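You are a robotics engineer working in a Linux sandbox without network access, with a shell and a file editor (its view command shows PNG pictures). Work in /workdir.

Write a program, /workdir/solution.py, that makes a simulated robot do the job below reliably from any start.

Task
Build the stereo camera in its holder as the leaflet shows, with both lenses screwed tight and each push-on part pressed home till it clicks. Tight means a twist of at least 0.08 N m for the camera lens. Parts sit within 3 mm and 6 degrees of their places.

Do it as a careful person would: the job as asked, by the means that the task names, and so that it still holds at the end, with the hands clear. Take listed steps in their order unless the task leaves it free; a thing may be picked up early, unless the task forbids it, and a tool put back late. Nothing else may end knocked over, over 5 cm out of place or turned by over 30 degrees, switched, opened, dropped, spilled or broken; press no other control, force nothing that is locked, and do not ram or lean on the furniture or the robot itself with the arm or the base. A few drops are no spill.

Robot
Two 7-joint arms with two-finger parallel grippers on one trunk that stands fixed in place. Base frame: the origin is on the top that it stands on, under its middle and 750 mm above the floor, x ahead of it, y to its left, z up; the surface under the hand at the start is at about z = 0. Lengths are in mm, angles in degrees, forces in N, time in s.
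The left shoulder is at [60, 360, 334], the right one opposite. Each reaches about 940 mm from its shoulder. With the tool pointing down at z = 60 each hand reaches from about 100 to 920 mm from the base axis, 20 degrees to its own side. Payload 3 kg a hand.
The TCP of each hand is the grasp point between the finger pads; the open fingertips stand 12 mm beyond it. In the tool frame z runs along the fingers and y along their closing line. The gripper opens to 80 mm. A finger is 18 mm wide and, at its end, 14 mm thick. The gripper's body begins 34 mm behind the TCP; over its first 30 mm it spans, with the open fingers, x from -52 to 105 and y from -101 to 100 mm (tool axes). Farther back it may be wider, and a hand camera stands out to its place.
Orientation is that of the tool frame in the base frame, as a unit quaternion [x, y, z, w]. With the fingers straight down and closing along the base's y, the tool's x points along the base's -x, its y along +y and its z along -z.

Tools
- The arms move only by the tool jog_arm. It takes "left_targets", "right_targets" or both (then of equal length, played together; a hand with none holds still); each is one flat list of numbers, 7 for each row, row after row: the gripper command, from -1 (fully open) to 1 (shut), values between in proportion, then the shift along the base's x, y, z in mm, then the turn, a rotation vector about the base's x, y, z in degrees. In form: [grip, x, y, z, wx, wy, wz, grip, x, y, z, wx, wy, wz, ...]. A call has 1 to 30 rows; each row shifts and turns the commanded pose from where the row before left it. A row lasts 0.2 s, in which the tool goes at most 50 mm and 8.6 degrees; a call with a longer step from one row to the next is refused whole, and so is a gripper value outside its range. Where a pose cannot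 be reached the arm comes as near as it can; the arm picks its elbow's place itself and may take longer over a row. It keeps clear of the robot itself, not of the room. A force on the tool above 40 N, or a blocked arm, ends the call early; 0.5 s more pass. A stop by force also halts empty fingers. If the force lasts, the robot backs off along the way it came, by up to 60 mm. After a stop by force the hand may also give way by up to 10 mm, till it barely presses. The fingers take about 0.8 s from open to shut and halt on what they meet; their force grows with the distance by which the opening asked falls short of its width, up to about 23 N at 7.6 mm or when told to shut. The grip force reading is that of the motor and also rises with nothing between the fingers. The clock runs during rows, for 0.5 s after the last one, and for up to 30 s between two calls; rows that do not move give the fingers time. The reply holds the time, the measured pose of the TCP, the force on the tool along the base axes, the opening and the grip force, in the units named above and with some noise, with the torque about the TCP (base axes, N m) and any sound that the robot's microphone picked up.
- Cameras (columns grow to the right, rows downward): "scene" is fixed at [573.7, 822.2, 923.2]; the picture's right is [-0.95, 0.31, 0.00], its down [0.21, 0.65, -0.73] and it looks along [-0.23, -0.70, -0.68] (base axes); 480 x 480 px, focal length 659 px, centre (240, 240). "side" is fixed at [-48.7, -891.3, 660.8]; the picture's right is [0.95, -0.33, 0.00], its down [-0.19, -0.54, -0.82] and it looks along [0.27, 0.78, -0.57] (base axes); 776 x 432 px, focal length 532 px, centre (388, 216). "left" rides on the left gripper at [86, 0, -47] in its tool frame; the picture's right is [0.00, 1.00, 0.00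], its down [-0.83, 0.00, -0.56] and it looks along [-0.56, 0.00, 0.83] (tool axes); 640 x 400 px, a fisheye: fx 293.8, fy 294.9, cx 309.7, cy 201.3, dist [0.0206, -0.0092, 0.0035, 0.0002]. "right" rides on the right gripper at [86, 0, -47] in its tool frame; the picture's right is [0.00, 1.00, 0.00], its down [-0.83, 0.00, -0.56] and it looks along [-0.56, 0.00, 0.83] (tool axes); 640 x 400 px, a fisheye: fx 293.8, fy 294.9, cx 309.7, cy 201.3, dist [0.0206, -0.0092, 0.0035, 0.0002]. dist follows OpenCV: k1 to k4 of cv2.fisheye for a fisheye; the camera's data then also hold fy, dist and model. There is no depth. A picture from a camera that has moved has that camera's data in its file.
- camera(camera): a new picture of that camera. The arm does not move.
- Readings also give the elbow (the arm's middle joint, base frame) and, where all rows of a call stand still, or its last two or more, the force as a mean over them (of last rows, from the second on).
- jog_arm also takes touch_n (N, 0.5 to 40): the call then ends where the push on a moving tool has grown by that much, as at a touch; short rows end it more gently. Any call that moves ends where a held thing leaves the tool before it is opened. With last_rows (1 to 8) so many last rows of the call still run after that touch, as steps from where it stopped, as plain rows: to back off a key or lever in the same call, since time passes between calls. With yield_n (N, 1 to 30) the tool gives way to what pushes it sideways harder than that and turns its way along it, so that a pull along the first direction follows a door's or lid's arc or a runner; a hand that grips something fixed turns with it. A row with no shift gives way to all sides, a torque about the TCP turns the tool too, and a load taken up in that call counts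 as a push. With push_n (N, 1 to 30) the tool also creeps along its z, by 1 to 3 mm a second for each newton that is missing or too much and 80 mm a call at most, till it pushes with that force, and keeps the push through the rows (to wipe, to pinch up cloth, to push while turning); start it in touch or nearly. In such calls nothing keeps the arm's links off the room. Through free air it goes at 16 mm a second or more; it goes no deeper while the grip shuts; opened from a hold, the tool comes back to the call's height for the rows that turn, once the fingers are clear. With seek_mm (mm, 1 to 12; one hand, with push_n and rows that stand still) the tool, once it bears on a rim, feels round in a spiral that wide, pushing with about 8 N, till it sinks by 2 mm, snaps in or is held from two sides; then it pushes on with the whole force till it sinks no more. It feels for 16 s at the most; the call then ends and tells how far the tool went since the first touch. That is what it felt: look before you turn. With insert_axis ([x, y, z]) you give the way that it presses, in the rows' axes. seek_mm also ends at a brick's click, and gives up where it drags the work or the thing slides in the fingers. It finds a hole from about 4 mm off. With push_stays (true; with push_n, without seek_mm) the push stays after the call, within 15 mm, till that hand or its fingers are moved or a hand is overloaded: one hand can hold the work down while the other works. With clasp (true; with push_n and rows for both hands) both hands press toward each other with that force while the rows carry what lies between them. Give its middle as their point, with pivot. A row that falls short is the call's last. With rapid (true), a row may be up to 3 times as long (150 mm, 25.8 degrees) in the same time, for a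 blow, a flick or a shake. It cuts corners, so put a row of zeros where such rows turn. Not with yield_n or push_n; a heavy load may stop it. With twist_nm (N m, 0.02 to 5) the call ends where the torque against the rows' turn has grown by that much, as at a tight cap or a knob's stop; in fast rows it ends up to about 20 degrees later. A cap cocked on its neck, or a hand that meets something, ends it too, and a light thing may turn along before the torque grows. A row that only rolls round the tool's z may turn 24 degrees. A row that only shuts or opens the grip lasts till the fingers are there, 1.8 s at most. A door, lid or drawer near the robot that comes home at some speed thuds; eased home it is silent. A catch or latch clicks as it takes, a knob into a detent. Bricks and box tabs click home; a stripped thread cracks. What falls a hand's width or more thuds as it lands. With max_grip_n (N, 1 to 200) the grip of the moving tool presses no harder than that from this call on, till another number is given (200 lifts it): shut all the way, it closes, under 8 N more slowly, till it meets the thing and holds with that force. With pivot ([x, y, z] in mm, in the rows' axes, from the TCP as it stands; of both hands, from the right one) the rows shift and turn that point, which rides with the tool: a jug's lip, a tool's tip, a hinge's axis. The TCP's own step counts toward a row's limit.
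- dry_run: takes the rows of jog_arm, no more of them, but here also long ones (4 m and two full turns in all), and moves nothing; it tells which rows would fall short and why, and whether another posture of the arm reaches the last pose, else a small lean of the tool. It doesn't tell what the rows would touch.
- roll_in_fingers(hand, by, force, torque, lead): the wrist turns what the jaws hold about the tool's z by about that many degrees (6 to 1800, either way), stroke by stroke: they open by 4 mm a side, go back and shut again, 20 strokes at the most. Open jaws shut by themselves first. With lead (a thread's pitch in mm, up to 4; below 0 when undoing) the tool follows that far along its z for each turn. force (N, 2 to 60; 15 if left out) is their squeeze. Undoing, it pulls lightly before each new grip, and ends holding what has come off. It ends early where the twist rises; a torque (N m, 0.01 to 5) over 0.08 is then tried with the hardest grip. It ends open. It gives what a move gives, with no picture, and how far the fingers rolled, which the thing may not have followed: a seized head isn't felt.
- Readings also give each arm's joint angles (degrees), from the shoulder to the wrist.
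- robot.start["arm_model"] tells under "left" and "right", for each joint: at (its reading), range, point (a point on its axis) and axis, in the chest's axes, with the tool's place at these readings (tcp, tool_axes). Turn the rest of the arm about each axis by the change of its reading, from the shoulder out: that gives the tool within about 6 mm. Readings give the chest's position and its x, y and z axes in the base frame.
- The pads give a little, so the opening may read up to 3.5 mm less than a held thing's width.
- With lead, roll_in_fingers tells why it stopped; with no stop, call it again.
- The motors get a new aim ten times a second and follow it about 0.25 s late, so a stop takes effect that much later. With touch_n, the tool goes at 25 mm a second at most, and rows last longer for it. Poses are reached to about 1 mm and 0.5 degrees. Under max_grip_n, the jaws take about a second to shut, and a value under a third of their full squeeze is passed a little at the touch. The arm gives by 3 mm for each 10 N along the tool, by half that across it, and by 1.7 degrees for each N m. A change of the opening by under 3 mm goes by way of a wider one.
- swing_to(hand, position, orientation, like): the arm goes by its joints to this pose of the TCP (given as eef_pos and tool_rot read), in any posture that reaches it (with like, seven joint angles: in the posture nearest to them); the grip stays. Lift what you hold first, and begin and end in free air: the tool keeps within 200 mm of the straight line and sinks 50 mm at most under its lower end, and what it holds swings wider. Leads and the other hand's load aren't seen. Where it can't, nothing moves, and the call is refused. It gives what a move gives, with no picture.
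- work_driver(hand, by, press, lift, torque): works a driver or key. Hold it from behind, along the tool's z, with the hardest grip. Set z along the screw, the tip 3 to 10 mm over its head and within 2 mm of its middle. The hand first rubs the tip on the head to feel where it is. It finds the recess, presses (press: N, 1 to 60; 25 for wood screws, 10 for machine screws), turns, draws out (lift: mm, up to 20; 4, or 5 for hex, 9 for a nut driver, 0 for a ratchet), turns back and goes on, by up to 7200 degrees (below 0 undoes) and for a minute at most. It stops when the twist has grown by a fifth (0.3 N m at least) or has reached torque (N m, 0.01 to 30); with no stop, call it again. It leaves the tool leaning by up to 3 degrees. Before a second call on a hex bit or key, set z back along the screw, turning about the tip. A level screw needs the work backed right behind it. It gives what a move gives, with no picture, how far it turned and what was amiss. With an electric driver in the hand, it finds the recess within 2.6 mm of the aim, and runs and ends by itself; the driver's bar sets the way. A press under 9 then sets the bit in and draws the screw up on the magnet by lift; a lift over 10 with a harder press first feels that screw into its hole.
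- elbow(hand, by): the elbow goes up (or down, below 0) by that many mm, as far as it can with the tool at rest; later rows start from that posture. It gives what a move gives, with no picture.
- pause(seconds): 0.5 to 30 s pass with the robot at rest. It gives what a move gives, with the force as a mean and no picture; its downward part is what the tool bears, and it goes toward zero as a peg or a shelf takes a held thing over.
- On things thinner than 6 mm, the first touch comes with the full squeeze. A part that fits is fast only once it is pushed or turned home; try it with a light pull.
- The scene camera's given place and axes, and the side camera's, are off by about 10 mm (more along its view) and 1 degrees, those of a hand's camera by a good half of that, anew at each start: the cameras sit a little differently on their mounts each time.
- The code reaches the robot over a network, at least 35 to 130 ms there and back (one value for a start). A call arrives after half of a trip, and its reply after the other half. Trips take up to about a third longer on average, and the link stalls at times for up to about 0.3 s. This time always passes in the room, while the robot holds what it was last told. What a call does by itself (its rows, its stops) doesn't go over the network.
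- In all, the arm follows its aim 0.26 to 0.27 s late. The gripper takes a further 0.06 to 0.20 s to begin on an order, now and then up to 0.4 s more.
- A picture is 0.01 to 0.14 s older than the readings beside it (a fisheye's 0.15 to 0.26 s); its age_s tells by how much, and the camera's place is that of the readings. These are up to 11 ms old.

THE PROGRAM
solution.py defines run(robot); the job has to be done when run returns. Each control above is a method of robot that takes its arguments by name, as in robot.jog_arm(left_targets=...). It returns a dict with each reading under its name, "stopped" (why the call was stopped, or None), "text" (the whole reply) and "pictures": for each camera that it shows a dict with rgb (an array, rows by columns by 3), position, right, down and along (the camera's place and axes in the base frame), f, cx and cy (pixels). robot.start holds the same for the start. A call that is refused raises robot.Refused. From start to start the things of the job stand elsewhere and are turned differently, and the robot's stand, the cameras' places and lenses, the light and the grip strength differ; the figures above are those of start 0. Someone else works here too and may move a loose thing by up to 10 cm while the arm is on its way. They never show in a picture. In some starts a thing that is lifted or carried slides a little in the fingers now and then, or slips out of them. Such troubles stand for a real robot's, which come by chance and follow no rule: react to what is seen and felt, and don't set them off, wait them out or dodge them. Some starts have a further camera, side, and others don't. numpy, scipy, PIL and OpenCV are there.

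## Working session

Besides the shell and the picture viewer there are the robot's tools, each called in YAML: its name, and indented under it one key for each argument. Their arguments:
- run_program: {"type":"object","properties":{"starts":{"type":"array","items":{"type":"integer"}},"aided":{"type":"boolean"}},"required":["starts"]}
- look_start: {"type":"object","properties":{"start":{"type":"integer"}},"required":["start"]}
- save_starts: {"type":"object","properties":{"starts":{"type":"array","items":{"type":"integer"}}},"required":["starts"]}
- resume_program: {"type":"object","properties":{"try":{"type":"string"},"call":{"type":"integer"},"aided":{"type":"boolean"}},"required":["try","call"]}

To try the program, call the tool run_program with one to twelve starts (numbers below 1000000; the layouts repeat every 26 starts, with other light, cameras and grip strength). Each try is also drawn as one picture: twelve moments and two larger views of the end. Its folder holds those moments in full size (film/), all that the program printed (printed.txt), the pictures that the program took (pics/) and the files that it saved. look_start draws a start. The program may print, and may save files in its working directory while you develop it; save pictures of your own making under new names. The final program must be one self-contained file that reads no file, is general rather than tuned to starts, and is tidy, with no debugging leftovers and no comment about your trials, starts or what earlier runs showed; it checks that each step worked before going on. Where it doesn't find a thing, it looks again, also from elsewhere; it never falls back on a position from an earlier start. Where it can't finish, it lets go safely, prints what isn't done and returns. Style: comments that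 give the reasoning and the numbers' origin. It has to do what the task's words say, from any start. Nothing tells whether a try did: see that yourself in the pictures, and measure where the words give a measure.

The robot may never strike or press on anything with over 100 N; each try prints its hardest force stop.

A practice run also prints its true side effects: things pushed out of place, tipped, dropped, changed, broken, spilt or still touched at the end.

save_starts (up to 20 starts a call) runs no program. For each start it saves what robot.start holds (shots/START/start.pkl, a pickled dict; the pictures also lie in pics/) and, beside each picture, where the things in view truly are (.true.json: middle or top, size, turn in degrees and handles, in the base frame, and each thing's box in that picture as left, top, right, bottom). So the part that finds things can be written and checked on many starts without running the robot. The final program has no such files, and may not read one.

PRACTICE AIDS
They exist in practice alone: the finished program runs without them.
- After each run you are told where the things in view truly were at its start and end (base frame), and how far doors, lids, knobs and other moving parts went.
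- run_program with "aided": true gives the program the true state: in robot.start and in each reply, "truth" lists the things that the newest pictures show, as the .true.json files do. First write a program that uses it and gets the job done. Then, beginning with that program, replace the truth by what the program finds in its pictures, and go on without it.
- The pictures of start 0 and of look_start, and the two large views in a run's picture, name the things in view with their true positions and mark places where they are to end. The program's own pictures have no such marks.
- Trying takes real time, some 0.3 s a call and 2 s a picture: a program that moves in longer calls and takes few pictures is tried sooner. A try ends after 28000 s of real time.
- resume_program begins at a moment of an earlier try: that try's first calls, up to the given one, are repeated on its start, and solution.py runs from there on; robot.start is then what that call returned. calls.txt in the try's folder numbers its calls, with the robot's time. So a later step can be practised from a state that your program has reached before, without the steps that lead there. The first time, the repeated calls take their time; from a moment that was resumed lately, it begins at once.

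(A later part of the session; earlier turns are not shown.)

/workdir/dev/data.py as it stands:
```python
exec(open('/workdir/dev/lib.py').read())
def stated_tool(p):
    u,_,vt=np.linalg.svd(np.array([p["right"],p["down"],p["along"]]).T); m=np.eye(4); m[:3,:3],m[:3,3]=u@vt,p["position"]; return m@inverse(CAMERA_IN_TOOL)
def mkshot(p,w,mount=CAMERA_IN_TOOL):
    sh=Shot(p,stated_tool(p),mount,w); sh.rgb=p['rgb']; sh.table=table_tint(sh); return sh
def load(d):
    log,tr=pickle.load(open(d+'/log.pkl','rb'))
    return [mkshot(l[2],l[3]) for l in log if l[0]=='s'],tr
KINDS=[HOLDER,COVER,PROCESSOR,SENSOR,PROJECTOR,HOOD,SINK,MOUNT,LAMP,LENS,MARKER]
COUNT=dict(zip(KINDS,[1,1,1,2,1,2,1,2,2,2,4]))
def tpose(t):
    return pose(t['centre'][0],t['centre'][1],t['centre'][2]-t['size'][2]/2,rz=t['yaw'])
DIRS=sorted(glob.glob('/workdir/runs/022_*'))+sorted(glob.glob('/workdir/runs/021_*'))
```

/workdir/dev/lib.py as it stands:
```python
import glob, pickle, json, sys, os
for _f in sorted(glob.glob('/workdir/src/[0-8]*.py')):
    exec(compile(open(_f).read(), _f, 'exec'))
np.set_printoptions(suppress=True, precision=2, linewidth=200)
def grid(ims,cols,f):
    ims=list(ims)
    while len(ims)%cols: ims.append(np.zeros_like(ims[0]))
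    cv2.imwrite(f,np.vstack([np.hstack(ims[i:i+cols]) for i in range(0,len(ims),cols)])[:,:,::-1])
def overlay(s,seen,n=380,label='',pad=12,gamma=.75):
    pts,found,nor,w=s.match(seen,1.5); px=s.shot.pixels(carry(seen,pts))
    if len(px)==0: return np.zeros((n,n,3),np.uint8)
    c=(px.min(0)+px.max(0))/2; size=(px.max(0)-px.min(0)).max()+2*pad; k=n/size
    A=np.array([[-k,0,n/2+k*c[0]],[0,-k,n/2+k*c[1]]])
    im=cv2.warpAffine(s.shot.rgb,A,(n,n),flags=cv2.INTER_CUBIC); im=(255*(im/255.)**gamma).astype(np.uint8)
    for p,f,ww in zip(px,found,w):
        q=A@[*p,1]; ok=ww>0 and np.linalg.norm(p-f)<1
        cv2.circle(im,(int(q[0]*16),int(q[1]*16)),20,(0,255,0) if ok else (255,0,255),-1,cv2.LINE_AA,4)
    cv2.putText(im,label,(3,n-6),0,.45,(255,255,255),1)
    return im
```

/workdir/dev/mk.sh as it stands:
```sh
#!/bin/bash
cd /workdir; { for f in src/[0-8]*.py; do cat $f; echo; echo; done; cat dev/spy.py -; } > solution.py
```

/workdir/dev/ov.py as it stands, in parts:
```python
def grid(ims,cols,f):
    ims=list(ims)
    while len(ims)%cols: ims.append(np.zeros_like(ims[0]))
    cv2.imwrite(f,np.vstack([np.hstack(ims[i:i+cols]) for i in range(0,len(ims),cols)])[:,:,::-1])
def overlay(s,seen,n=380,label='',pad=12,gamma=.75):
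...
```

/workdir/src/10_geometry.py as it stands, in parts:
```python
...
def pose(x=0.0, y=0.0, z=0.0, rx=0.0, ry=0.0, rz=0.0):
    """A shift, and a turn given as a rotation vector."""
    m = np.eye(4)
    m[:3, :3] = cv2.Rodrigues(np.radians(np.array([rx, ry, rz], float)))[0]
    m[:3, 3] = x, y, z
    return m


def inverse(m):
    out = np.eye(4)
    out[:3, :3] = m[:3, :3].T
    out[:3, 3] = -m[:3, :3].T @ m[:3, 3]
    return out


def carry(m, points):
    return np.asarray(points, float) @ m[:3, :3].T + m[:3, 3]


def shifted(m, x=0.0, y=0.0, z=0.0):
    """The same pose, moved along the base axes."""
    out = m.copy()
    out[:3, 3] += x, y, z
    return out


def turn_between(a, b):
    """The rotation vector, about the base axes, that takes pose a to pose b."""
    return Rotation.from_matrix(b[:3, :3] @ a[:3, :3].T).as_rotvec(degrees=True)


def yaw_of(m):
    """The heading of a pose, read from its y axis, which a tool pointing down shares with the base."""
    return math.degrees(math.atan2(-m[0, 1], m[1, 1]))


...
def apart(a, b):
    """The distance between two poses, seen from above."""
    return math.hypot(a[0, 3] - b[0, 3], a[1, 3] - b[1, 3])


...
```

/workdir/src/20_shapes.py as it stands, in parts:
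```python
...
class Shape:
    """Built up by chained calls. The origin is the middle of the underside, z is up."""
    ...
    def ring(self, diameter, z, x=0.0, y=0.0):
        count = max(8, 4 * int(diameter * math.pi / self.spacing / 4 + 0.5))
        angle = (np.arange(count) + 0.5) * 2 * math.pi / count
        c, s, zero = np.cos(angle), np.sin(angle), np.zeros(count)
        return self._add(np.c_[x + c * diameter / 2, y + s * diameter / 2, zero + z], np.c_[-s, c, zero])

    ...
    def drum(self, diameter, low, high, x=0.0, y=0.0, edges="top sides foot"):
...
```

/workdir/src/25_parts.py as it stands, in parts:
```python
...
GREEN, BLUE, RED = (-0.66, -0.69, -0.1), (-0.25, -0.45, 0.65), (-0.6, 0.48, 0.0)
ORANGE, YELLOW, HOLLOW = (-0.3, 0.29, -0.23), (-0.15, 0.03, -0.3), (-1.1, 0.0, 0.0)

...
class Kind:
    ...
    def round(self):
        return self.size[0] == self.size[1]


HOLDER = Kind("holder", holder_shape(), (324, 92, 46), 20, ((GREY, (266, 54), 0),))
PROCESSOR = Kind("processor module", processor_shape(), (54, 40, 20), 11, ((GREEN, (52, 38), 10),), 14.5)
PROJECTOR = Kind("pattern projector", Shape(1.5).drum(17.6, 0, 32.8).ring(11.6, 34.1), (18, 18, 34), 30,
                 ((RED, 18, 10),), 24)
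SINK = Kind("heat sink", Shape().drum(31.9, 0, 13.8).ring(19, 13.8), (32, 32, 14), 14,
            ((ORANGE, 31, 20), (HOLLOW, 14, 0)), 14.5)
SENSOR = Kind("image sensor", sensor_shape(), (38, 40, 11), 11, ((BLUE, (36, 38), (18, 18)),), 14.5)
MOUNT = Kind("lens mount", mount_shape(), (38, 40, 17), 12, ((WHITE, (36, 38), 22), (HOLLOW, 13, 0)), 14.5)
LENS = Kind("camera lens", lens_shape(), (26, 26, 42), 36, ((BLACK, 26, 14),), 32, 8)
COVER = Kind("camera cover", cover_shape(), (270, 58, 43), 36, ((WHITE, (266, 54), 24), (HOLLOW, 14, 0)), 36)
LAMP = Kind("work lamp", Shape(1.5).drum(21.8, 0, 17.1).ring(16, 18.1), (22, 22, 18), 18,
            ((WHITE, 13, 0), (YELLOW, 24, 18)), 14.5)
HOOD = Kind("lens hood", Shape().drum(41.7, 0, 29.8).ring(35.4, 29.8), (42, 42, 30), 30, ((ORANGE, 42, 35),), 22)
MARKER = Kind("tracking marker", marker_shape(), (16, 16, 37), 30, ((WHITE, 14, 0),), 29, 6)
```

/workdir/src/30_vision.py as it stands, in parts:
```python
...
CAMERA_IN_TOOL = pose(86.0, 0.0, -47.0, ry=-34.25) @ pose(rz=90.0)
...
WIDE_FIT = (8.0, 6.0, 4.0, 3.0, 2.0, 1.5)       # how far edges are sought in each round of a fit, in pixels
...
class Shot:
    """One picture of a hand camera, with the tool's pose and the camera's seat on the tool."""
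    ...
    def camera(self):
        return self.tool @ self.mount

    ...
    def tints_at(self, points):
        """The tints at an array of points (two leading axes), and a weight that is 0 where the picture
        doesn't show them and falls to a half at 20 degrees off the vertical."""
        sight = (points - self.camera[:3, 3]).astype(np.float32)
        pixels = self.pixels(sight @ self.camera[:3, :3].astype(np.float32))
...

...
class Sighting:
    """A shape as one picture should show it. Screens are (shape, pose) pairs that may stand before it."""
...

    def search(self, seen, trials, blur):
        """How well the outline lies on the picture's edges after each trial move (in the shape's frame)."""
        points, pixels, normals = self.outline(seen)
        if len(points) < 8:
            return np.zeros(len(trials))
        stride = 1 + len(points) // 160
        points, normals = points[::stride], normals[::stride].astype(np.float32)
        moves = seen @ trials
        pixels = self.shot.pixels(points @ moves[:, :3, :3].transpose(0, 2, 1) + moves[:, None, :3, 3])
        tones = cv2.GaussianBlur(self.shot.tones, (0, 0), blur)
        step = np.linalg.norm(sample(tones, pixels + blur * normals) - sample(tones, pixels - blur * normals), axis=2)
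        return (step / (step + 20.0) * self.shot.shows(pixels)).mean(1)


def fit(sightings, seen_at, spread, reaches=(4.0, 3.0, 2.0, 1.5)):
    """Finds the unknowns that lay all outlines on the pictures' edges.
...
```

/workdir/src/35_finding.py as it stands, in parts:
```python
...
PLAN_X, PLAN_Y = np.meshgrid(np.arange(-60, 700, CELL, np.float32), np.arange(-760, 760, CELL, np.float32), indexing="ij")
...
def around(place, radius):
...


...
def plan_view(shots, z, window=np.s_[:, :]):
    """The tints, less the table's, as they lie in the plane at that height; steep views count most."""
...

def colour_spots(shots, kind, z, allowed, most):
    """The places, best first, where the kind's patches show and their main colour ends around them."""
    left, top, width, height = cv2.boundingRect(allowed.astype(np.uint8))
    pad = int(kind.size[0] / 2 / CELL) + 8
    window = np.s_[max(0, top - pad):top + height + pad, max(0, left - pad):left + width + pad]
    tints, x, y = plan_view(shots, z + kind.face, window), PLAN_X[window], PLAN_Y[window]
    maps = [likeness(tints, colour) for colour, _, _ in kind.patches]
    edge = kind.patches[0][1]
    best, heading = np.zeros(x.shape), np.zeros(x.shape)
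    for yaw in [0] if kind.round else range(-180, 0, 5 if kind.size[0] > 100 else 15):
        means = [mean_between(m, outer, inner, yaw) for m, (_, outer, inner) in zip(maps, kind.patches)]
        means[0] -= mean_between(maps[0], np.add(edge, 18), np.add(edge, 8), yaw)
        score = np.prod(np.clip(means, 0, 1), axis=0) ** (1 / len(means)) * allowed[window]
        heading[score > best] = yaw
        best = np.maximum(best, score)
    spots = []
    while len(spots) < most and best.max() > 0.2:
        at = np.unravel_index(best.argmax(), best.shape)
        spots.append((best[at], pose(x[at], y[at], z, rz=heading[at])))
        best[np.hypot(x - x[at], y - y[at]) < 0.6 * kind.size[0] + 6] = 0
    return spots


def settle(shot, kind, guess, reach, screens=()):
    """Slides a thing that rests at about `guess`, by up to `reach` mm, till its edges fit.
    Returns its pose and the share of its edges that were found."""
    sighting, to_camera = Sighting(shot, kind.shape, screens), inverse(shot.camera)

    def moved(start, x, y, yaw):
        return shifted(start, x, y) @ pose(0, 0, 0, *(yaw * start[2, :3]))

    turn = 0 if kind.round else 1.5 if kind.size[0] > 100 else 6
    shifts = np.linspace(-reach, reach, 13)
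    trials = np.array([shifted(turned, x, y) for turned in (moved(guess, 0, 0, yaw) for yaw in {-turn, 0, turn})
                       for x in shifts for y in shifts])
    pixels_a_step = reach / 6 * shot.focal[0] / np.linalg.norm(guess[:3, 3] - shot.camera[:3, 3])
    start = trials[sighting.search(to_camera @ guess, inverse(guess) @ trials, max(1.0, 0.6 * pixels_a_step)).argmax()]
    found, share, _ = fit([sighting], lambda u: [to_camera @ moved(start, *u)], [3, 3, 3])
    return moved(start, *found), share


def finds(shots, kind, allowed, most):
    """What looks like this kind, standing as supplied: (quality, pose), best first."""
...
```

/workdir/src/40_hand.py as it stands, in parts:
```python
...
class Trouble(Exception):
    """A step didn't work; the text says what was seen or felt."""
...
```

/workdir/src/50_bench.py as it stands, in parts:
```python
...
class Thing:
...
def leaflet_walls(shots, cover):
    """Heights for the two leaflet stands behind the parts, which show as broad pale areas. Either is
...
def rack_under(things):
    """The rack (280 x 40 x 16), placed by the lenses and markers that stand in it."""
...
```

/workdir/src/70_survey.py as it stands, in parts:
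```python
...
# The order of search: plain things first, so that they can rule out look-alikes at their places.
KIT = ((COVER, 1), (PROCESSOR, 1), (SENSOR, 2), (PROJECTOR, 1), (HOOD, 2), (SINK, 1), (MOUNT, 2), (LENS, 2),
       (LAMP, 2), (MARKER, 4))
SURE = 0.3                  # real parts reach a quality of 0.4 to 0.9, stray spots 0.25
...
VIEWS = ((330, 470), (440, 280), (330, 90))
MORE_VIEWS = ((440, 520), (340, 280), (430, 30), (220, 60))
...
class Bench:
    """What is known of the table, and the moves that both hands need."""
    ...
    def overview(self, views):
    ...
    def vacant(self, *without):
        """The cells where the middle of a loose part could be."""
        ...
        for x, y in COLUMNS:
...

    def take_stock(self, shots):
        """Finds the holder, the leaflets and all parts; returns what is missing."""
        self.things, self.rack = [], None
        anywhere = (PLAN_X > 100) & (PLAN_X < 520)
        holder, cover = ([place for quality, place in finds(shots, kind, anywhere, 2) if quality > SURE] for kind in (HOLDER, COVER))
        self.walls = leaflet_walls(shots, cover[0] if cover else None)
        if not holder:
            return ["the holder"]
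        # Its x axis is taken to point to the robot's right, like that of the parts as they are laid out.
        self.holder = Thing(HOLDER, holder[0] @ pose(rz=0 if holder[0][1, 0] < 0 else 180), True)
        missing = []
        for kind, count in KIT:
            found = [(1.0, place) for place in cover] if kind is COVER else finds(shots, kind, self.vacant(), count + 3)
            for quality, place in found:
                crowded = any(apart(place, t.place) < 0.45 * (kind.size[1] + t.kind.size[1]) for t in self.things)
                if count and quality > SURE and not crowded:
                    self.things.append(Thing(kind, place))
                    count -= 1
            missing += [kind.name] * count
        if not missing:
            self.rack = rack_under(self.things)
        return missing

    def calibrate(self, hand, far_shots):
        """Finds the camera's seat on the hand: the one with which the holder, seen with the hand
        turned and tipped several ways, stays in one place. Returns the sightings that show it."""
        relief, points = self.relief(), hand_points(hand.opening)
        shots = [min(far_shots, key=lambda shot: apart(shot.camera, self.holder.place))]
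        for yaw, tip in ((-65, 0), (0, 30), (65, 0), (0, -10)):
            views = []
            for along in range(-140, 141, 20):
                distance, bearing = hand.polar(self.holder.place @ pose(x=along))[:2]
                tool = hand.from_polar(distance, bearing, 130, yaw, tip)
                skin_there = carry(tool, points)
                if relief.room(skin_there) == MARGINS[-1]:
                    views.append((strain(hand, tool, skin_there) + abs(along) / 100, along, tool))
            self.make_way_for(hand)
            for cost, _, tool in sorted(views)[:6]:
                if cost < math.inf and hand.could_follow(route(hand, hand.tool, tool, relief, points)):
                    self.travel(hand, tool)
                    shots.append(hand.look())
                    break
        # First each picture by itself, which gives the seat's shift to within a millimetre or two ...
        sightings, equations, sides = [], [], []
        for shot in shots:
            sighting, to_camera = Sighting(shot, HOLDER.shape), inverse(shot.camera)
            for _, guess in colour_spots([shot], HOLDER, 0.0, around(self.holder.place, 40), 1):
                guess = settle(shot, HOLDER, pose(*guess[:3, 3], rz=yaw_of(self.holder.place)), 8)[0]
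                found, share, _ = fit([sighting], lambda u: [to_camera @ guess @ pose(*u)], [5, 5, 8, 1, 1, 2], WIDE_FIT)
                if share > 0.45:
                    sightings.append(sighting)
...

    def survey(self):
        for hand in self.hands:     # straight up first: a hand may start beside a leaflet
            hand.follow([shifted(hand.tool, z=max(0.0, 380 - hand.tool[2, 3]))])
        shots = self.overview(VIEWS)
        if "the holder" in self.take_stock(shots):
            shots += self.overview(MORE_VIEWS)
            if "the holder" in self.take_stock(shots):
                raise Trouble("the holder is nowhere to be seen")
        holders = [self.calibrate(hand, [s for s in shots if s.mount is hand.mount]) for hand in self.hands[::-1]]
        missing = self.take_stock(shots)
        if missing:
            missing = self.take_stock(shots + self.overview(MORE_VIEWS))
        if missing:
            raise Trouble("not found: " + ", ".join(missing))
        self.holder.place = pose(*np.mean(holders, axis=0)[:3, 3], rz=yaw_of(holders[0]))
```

```bash
cd /workdir; python - <<'E'
s=open('/workdir/src/70_survey.py').read()
a=s.index("        # First each picture by itself"); b=s.index("    def survey(self)")
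s=s[:a]+"        return calibrate_on_holder(shots, self.holder.place)\n\n"+s[b:]
s=s.replace('''        """Finds the camera's seat on the hand: the one with which the holder, seen with the hand
        turned and tipped several ways, stays in one place. Returns the sightings that show it."""''','''        """Looks at the holder with the hand turned and tipped several ways, and so finds the camera's seat."""''')
open('/workdir/src/70_survey.py','w').write(s)
s=open('/workdir/src/35_finding.py').read()
s+='''

def calibrate_on_holder(shots, holder):
    """Corrects, in place, the seat of the camera that took these shots: with the right one, the holder
    stands on the table and at one place in all of them. Returns that place."""
    mount, sightings = shots[0].mount, []
    # Unknown are the holder's place and the camera's shift. To begin with, z is 0 and the shift some 10 mm.
    equations, sides = [np.diag([0, 0, 2.0, 0.1, 0.1, 0.1])], [np.zeros(6)]
    shift = np.zeros(3)
    for shot in shots:
        sighting, to_camera, eye = Sighting(shot, HOLDER.shape), inverse(shot.camera), shot.camera[:3, 3]
        for _, spot in colour_spots([shot], HOLDER, 0.0, around(holder, 45), 1):
            sight = (spot[:3, 3] - eye) / (spot[2, 3] - eye[2])
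            guess, _ = max((settle(shot, HOLDER, pose(*(spot[:3, 3] + z * sight), rz=yaw_of(holder)), 8)
                            for z in range(-21, 22, 7)), key=lambda found: found[1])
            found, share, _ = fit([sighting], lambda u: [to_camera @ guess @ pose(*u)], [5, 5, 8, 1, 1, 2], WIDE_FIT)
            if share > 0.45:
                sightings.append(sighting)
                equations.append(np.c_[np.eye(3), -shot.camera[:3, :3]])
                sides.append((guess @ pose(*found))[:3, 3] - shot.camera[:3, :3] @ shift)
                *place, = np.linalg.lstsq(np.vstack(equations), np.concatenate(sides), rcond=None)[0]
                holder, shift = pose(*place[:3], rz=yaw_of(guess @ pose(*found))), np.array(place[3:])
                mount[:] = CAMERA_IN_TOOL @ pose(*shift)
    if len(sightings) < 4:
        raise Trouble("a hand camera doesn't show the holder from enough sides")
    # That is good to a millimetre or two. Now all edges of all shots together, with the camera's turn as well.
    found, share, _ = fit(sightings, lambda u: [inverse(s.shot.tool @ mount @ pose(*u[:6])) @ holder @ pose(*u[6:9], rz=u[9])
                                                for s in sightings], [3, 3, 3, 1, 1, 1, 3, 3, 3, 1], WIDE_FIT)
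    if share < 0.45:
        raise Trouble("a hand camera's pictures of the holder don't agree")
    mount[:] = mount @ pose(*found[:6])
    return holder @ pose(*found[6:9], rz=found[9])
'''
s=s.replace("*place, = np.linalg","place = np.linalg").replace("np.array(place[3:])","place[3:]")
open('/workdir/src/35_finding.py','w').write(s)
E
cat > dev/scene.py <<'E'
exec(open('/workdir/dev/data.py').read())
class FakeRobot:
    start=pickle.load(open('/workdir/shots/0/start.pkl','rb'))
def scene(d,fresh=False):
    D=pickle.load(open(d+'/scene.pkl','rb')); b=Bench(FakeRobot); shots=[]
    for h,m in zip(b.hands,D['mounts']):
        if not fresh: h.mount[:]=m
    for n,p,tool,w,tab in D['shots']:
        sh=Shot(p,tool,b.hands[n=='right'].mount,w); sh.table=tab; sh.rgb=p['rgb']; sh.name=n; shots.append(sh)
    return D,b,shots
def recal(b,shots,verbose=True):
    far=[s for s in shots if s.tool[2,3]>250]
    H=finds(far[:6],HOLDER,(PLAN_X>100)&(PLAN_X<520),2)[0][1]; out=[]
    for h in b.hands:
        mine=[min([s for s in far[:6] if s.name==h.name],key=lambda s:apart(s.camera,H))]+[s for s in shots if s.name==h.name and s.tool[2,3]<250]
        P=calibrate_on_holder(mine,H); d=inverse(CAMERA_IN_TOOL)@h.mount; out.append(P)
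        if verbose: print('CAL',h.name,len(mine),P[:3,3],'%.2f'%yaw_of(P),d[:3,3],turn_between(np.eye(4),d))
    return out
E
cat > dev/t9.py <<'E'
exec(open('/workdir/dev/scene.py').read())
import time
ims=[]
for d in sys.argv[1:]:
    D,b,shots=scene(d,True); t0=time.time(); recal(b,shots); print(time.time()-t0)
    far=[s for s in shots if s.tool[2,3]>250][:6]
    print(b.take_stock(far))
    things=b.things
    for k,n in KIT:
        b.things=[t for t in things if t.kind is COVER and k is not COVER]
        T=[tpose(t) for t in D['truth'] if t['name']==k.name]
        print('  ',k.name[-9:].ljust(9),' '.join('%.2f'%q+('+' if min([apart(p,t) for t in T]+[99])<3 else '(%d,%d)'%(p[0,3],p[1,3])) for q,p in finds(far,k,b.vacant(),n+3)))
    for z in (18,36):
        F=plan_view(far,z); ims.append(np.clip(128+F*[100,200,200],0,255).astype(np.uint8)[::-1,::-1])
grid(ims,2,'v/m.png')
E
python dev/t9.py runs/023_start78 runs/023_start80
```

```text
CAL left 5 [ 249.57 -110.05   -0.06] -89.84 [ 2.82 -2.99 -1.2 ] [-0.03 -0.01  0.02]
CAL right 5 [ 249.83 -109.87    0.24] -89.94 [ 1.67 -0.75  4.26] [ 0.56 -0.03 -0.55]
22.981525182724
['work lamp']
   era cover 0.72+ 0.22(423,123) 0.09(52,509) 0.01(565,470)
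   or module 0.78+
   ge sensor 0.92+ 0.91+ 0.39(415,122) 0.37(434,180) 0.18(312,86)
   projector 0.66+ 0.53+ 0.48+
   lens hood 0.78+ 0.78(335,-447) 0.25(101,117)
   heat sink 0.53+ 0.25(295,-333) 0.21(335,-447)
   ens mount 0.74+ 0.71+ 0.28(427,153) 0.23(422,-476) 0.21(419,-514)
   mera lens 0.71+ 0.60+
   work lamp 0.31+ 0.30(221,-453) 0.26(267,31) 0.21(229,28) 0.20(435,-419)
   ng marker 0.83+ 0.79+ 0.75+ 0.70(224,-454) 0.66+ 0.59(402,121) 0.48(428,121)
CAL left 5 [ 249.83 -110.03    0.46] -89.91 [-7.43  4.18 14.87] [0.42 0.2  0.1 ]
CAL right 5 [ 249.98 -109.98    0.01] -89.91 [ 2.11  1.4  -4.25] [ 0.21 -0.01  0.11]
22.204747915267944
[]
   era cover 0.61+ 0.08(64,505) 0.07(376,154) 0.05(547,468)
   or module 0.75+
   ge sensor 0.86+ 0.85+ 0.43(352,262) 0.39(376,152)
   projector 0.61+ 0.19(165,237)
   lens hood 0.70+ 0.47(294,-431) 0.19(287,259)
   heat sink 0.61+ 0.25(267,-334) 0.25(292,-434) 0.18(294,41)
   ens mount 0.69+ 0.69+ 0.21(399,-484) 0.20(403,-447) 0.18(404,-409)
   mera lens 0.72+ 0.71+ 0.24(76,-752)
   work lamp 0.42(165,-427) 0.33+ 0.28(404,-388) 0.23(399,-467) 0.23(402,-429)
   ng marker 0.82+ 0.76+ 0.73+ 0.71+ 0.70(390,148) 0.63(171,-429) 0.48(340,267)
```

View /workdir/v/m.png

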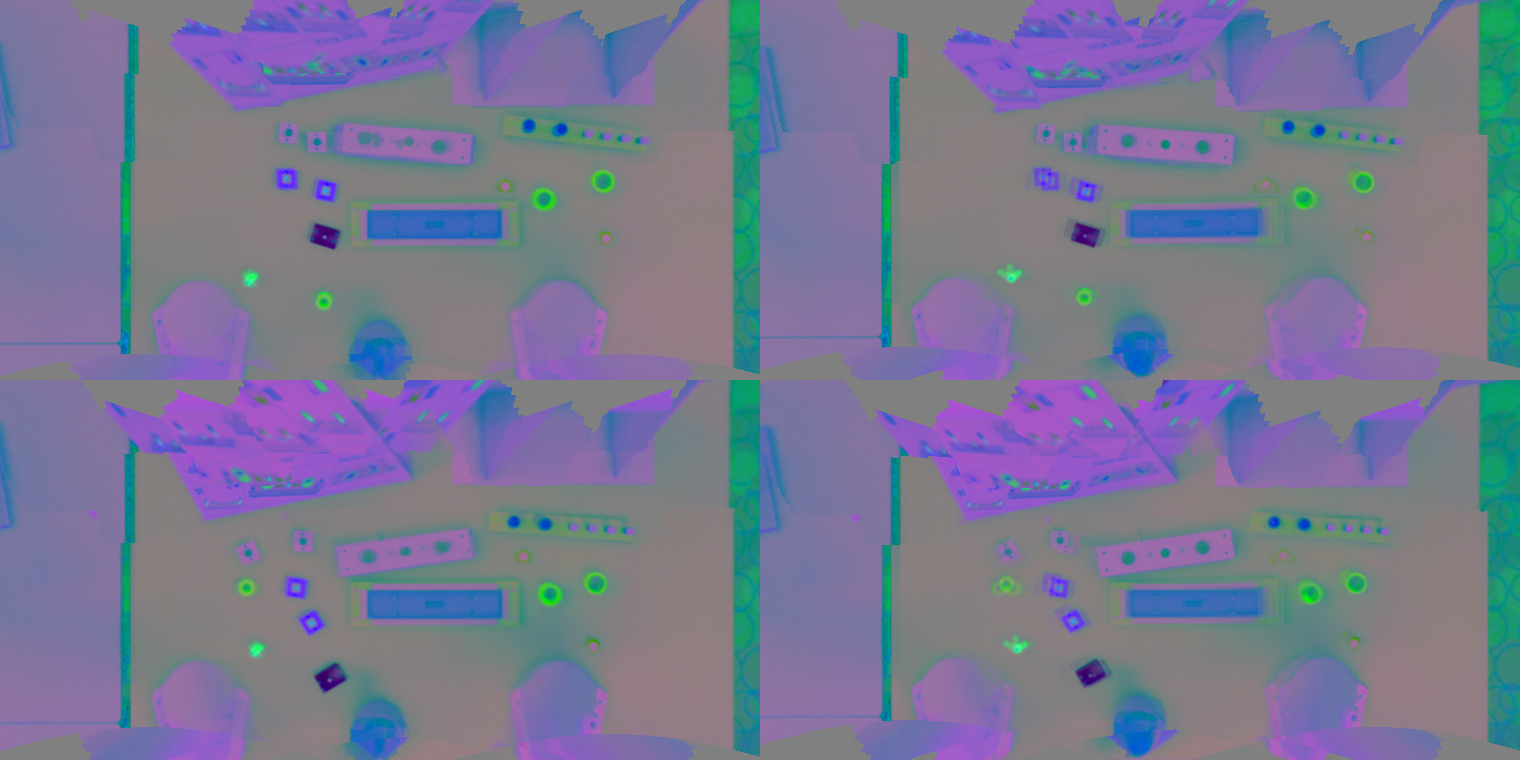

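```bash
cd /workdir; cat > dev/t10.py <<'E'
exec(open('/workdir/dev/scene.py').read())
ims=[]
for d in sys.argv[1:]:
    D,b,shots=scene(d,False)
    t=[t for t in D['truth'] if 'lamp' in t['name']][0]; P=tpose(t)
    S=[s for s in shots if s.name=='left' or '78' in d]
    S=sorted([s for s in S if s.tints_at(carry(P,LAMP.shape.points)[None])[1].min()>0],key=lambda s:np.linalg.norm(s.camera[:3,3]-P[:3,3]))[:6]
    for sh in S:
        Q,q=settle(sh,LAMP,P,4); ims.append(overlay(Sighting(sh,LAMP.shape),inverse(sh.camera)@Q,300,'%.2f %s'%(q,np.round(Q[:2,3]-P[:2,3],1)),pad=5,gamma=1))
log=pickle.load(open('runs/006_start0/log.pkl','rb')); PAR=pickle.load(open('dev/par1.pkl','rb')); P=pose(327+1.26,-252+1.35,0)
S=[mkshot(l,l['width'],CAMERA_IN_TOOL@pose(*[PAR['mright%d'%i] for i in range(6)])) for l in log if l['hand']=='right']
S=sorted([s for s in S if s.tints_at(carry(P,LAMP.shape.points)[None])[1].min()>0],key=lambda s:np.linalg.norm(s.camera[:3,3]-P[:3,3]))[:6]
for sh in S:
    Q,q=settle(sh,LAMP,P,4); ims.append(overlay(Sighting(sh,LAMP.shape),inverse(sh.camera)@Q,300,'%.2f %s'%(q,np.round(Q[:2,3]-P[:2,3],1)),pad=5,gamma=1))
grid(ims,6,'v/m.png')
E
python dev/t10.py runs/023_start78 runs/023_start80 2>&1 | tail -3
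```

```text
(no output)
```

View /workdir/v/m.png

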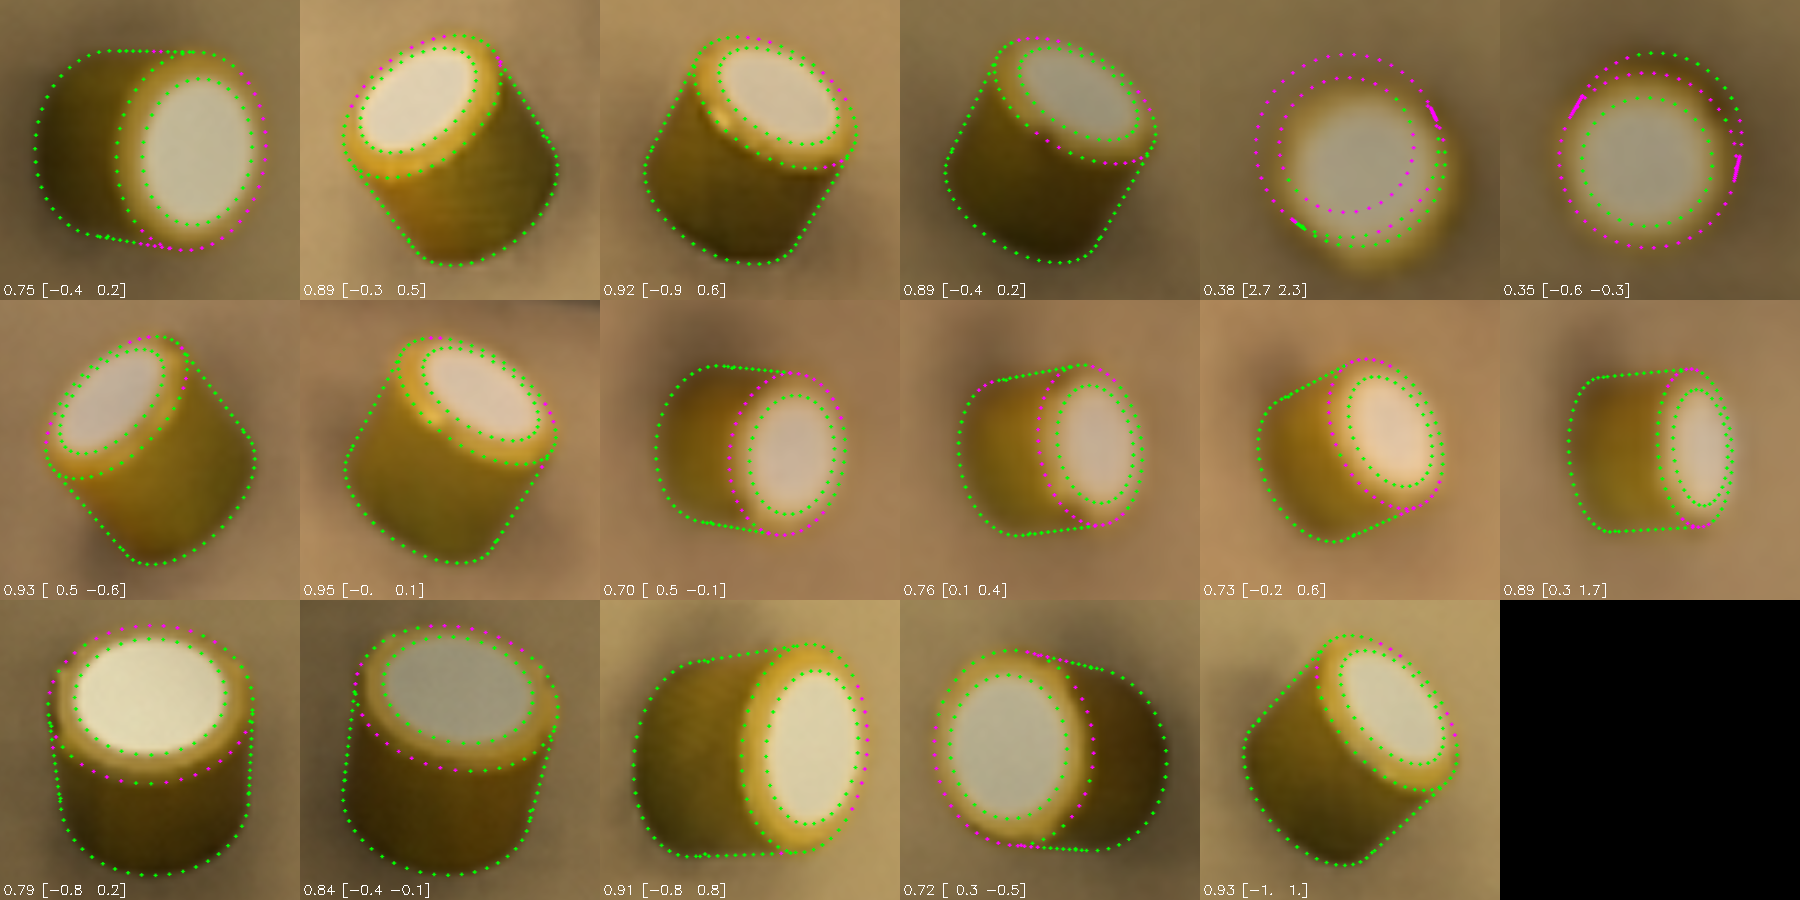

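```bash
cd /workdir; python - <<'E'
s=open('/workdir/src/25_parts.py').read()
s=s.replace('Shape(1.5).drum(21.8, 0, 17.1).ring(16, 18.1)','Shape(1.5).drum(21.8, 0, 17.1, edges="sides foot").ring(16, 18.1)')
s=s.replace("ORANGE, YELLOW, HOLLOW = (-0.3, 0.29, -0.23), (-0.15, 0.03, -0.3)","ORANGE, YELLOW, HOLLOW = (-0.3, 0.29, -0.23), (-0.2, 0.04, -0.33)")
open('/workdir/src/25_parts.py','w').write(s)
s=open('/workdir/src/35_finding.py').read()
a=s.index("def settle("); b=s.index("def calibrate_on_holder")
s=s[:a]+'''def settle(shots, kind, guess, reach, screens=()):
    """Slides a thing that rests at about `guess`, by up to `reach` mm, till its edges fit.
    Returns its pose and the share of its edges that were found."""
    sightings = [Sighting(shot, kind.shape, screens) for shot in shots]

    def moved(start, x, y, yaw):
        return shifted(start, x, y) @ pose(0, 0, 0, *(yaw * start[2, :3]))

    turn = 0 if kind.round else 1.5 if kind.size[0] > 100 else 6
    shifts = np.linspace(-reach, reach, 13)
    trials = np.array([shifted(turned, x, y) for turned in (moved(guess, 0, 0, yaw) for yaw in {-turn, 0, turn})
                       for x in shifts for y in shifts])
    start = trials[sum(s.search(inverse(s.shot.camera) @ guess, inverse(guess) @ trials, reach / 6) for s in sightings).argmax()]
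    found, share, _ = fit(sightings, lambda u: [inverse(shot.camera) @ moved(start, *u) for shot in shots], [3, 3, 3])
    return moved(start, *found), share


def finds(shots, kind, allowed, most, views=3):
    """What looks like this kind, standing as supplied: (quality, pose), best first."""
    found = []
    for colour, guess in colour_spots(shots, kind, kind.stands_at, allowed, most):
        best = sorted(shots, key=lambda s: -s.tints_at(carry(guess, kind.shape.points)[None])[1].mean())[:views]
        # A nearly square part may show its colours a quarter turn off; its holes decide.
        turns = (0, 90) if 0 < abs(kind.size[0] - kind.size[1]) < 5 else (0,)
        place, share = max((settle(best, kind, guess @ pose(rz=turn), 8) for turn in turns), key=lambda f: f[1])
        found.append((math.sqrt(colour) * share, place))
    return sorted(found, key=lambda f: -f[0])


'''+s[b:]
s=s.replace("def colour_spots(shots, kind, z, allowed, most):","def colour_spots(shots, kind, z, allowed, most, yaws=None):")
s=s.replace("for yaw in [0] if kind.round else range(-180, 0, 5 if kind.size[0] > 100 else 15):","for yaw in yaws or ([0] if kind.round else range(-180, 0, 5 if kind.size[0] > 100 else 15)):")
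s=s.replace("around(holder, 45), 1):","around(holder, 45), 1, [yaw_of(holder)]):").replace("max((settle(shot, HOLDER","max((settle([shot], HOLDER")
open('/workdir/src/35_finding.py','w').write(s)
s=open('/workdir/src/30_vision.py').read()
s=s.replace('''    def search(self, seen, trials, blur):
        """How well the outline lies on the picture's edges after each trial move (in the shape's frame)."""
''','''    def search(self, seen, trials, apart_by):
        """How well the outline lies on the picture's edges after each trial move (in the shape's frame).
        The picture is blurred to suit trials that are that many mm apart."""
        blur = max(1.0, 0.6 * apart_by * self.shot.focal[0] / np.linalg.norm(seen[:3, 3]))
''')
open('/workdir/src/30_vision.py','w').write(s)
s=open('/workdir/src/70_survey.py').read()
a=s.index("    def take_stock("); b=s.index("    def calibrate(")
s=s[:a]+'''    def find_big_things(self, shots):
        """Finds the holder, the cover and the leaflets. Each is fitted in one shot, so this works even
        before the cameras are calibrated."""
        anywhere = (PLAN_X > 100) & (PLAN_X < 520)
        holder, cover = ([Thing(kind, place) for quality, place in finds(shots, kind, anywhere, 2, 1)[:1] if quality > SURE]
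                         for kind in (HOLDER, COVER))
        self.holder, self.things = next(iter(holder), None), cover
        self.walls = leaflet_walls(shots, cover[0].place if cover else None)
        return holder and cover

    def take_stock(self, shots):
        """Finds all parts; returns the names of those that are missing."""
        missing = [] if self.find_big_things(shots) else ["holder or cover"]
        for kind, count in KIT:
            for quality, place in finds(shots, kind, self.vacant(), count + 3):
                crowded = any(apart(place, t.place) < 0.45 * (kind.size[1] + t.kind.size[1]) for t in self.things)
                if count and quality > SURE and not crowded:
                    self.things.append(Thing(kind, place))
                    count -= 1
            missing += [kind.name] * count
        return missing

'''+s[b:]
a=s.index("        shots = self.overview(VIEWS)")
s=s[:a]+'''        shots = self.overview(VIEWS)
        if not self.find_big_things(shots) and not self.find_big_things(shots + self.overview(MORE_VIEWS)):
            raise Trouble("the holder and the cover aren't both to be seen")
        holders = [self.calibrate(hand, [s for s in shots if s.mount is hand.mount]) for hand in self.hands[::-1]]
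        missing = self.take_stock(shots) and self.take_stock(shots + self.overview(MORE_VIEWS))
        if missing:
            raise Trouble("not found: " + ", ".join(missing))
        self.holder.place = pose(*np.mean(holders, axis=0)[:3, 3], rz=yaw_of(holders[0]))
        self.rack = rack_under(self.things)
'''
s=s.replace('''KIT = ((COVER, 1), (PROCESSOR, 1), (SENSOR, 2), (PROJECTOR, 1), (HOOD, 2), (SINK, 1), (MOUNT, 2), (LENS, 2),
       (LAMP, 2), (MARKER, 4))''','''KIT = ((PROCESSOR, 1), (SENSOR, 2), (PROJECTOR, 1), (HOOD, 2), (SINK, 1), (MOUNT, 2), (LENS, 2), (LAMP, 2), (MARKER, 4))''')
open('/workdir/src/70_survey.py','w').write(s)
s=open('/workdir/dev/t9.py').read()
s=s.replace("print(b.take_stock(far))","t0=time.time(); print(b.take_stock(far),time.time()-t0)")
open('/workdir/dev/t9.py','w').write(s)
E
python dev/t9.py runs/023_start78 runs/023_start80
```

```text
CAL left 5 [ 249.57 -110.05   -0.06] -89.84 [ 2.82 -2.99 -1.2 ] [-0.03 -0.01  0.02]
CAL right 5 [ 249.82 -109.87    0.24] -89.93 [ 1.67 -0.75  4.26] [ 0.56 -0.03 -0.55]
14.625272750854492
[] 19.237995147705078
   or module 0.78+
   ge sensor 0.90+ 0.85+ 0.38(415,123) 0.38(434,180) 0.18(313,86)
   projector 0.63+ 0.50+ 0.46+
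   lens hood 0.73+ 0.69(335,-447) 0.18(106,105)
   heat sink 0.53+ 0.23(304,-330) 0.20(333,-453)
   ens mount 0.71+ 0.70+ 0.28(425,153) 0.22(421,-520) 0.21(421,-488)
   mera lens 0.69+ 0.66+
   work lamp 0.63(221,-453) 0.58+ 0.29(267,30) 0.25(228,29) 0.20(431,-417)
   ng marker 0.77+ 0.74+ 0.74+ 0.69+ 0.54(415,124) 0.47(400,121) 0.37(223,-453)
CAL left 5 [ 249.83 -110.02    0.45] -89.91 [-7.43  4.17 14.87] [0.42 0.2  0.1 ]
CAL right 5 [ 249.98 -109.98    0.01] -89.91 [ 2.12  1.4  -4.26] [ 0.21 -0.01  0.11]
11.858619928359985
[] 16.047040939331055
   or module 0.75+
   ge sensor 0.85+ 0.84+ 0.42(352,262) 0.39(377,152)
   projector 0.64+ 0.46+
   lens hood 0.67+ 0.66(291,-433) 0.19(287,262)
   heat sink 0.61+ 0.25(267,-336) 0.19(292,-434) 0.16(294,34)
   ens mount 0.75+ 0.66+ 0.21(402,-492) 0.17(405,-454) 0.17(408,-417)
   mera lens 0.71+ 0.62+ 0.20(76,-752)
   work lamp 0.63(165,-427) 0.55+ 0.21(402,-475) 0.20(411,-400) 0.18(405,-427)
   ng marker 0.73+ 0.71+ 0.70+ 0.69+ 0.42(390,148) 0.35(337,265) 0.29(167,-427)
```

```bash
cd /workdir; sed -n '/^def run(robot)/,$p' solution.py > dev/run_survey.py; dev/mk.sh < dev/run_survey.py
```

```text
(no output)
```

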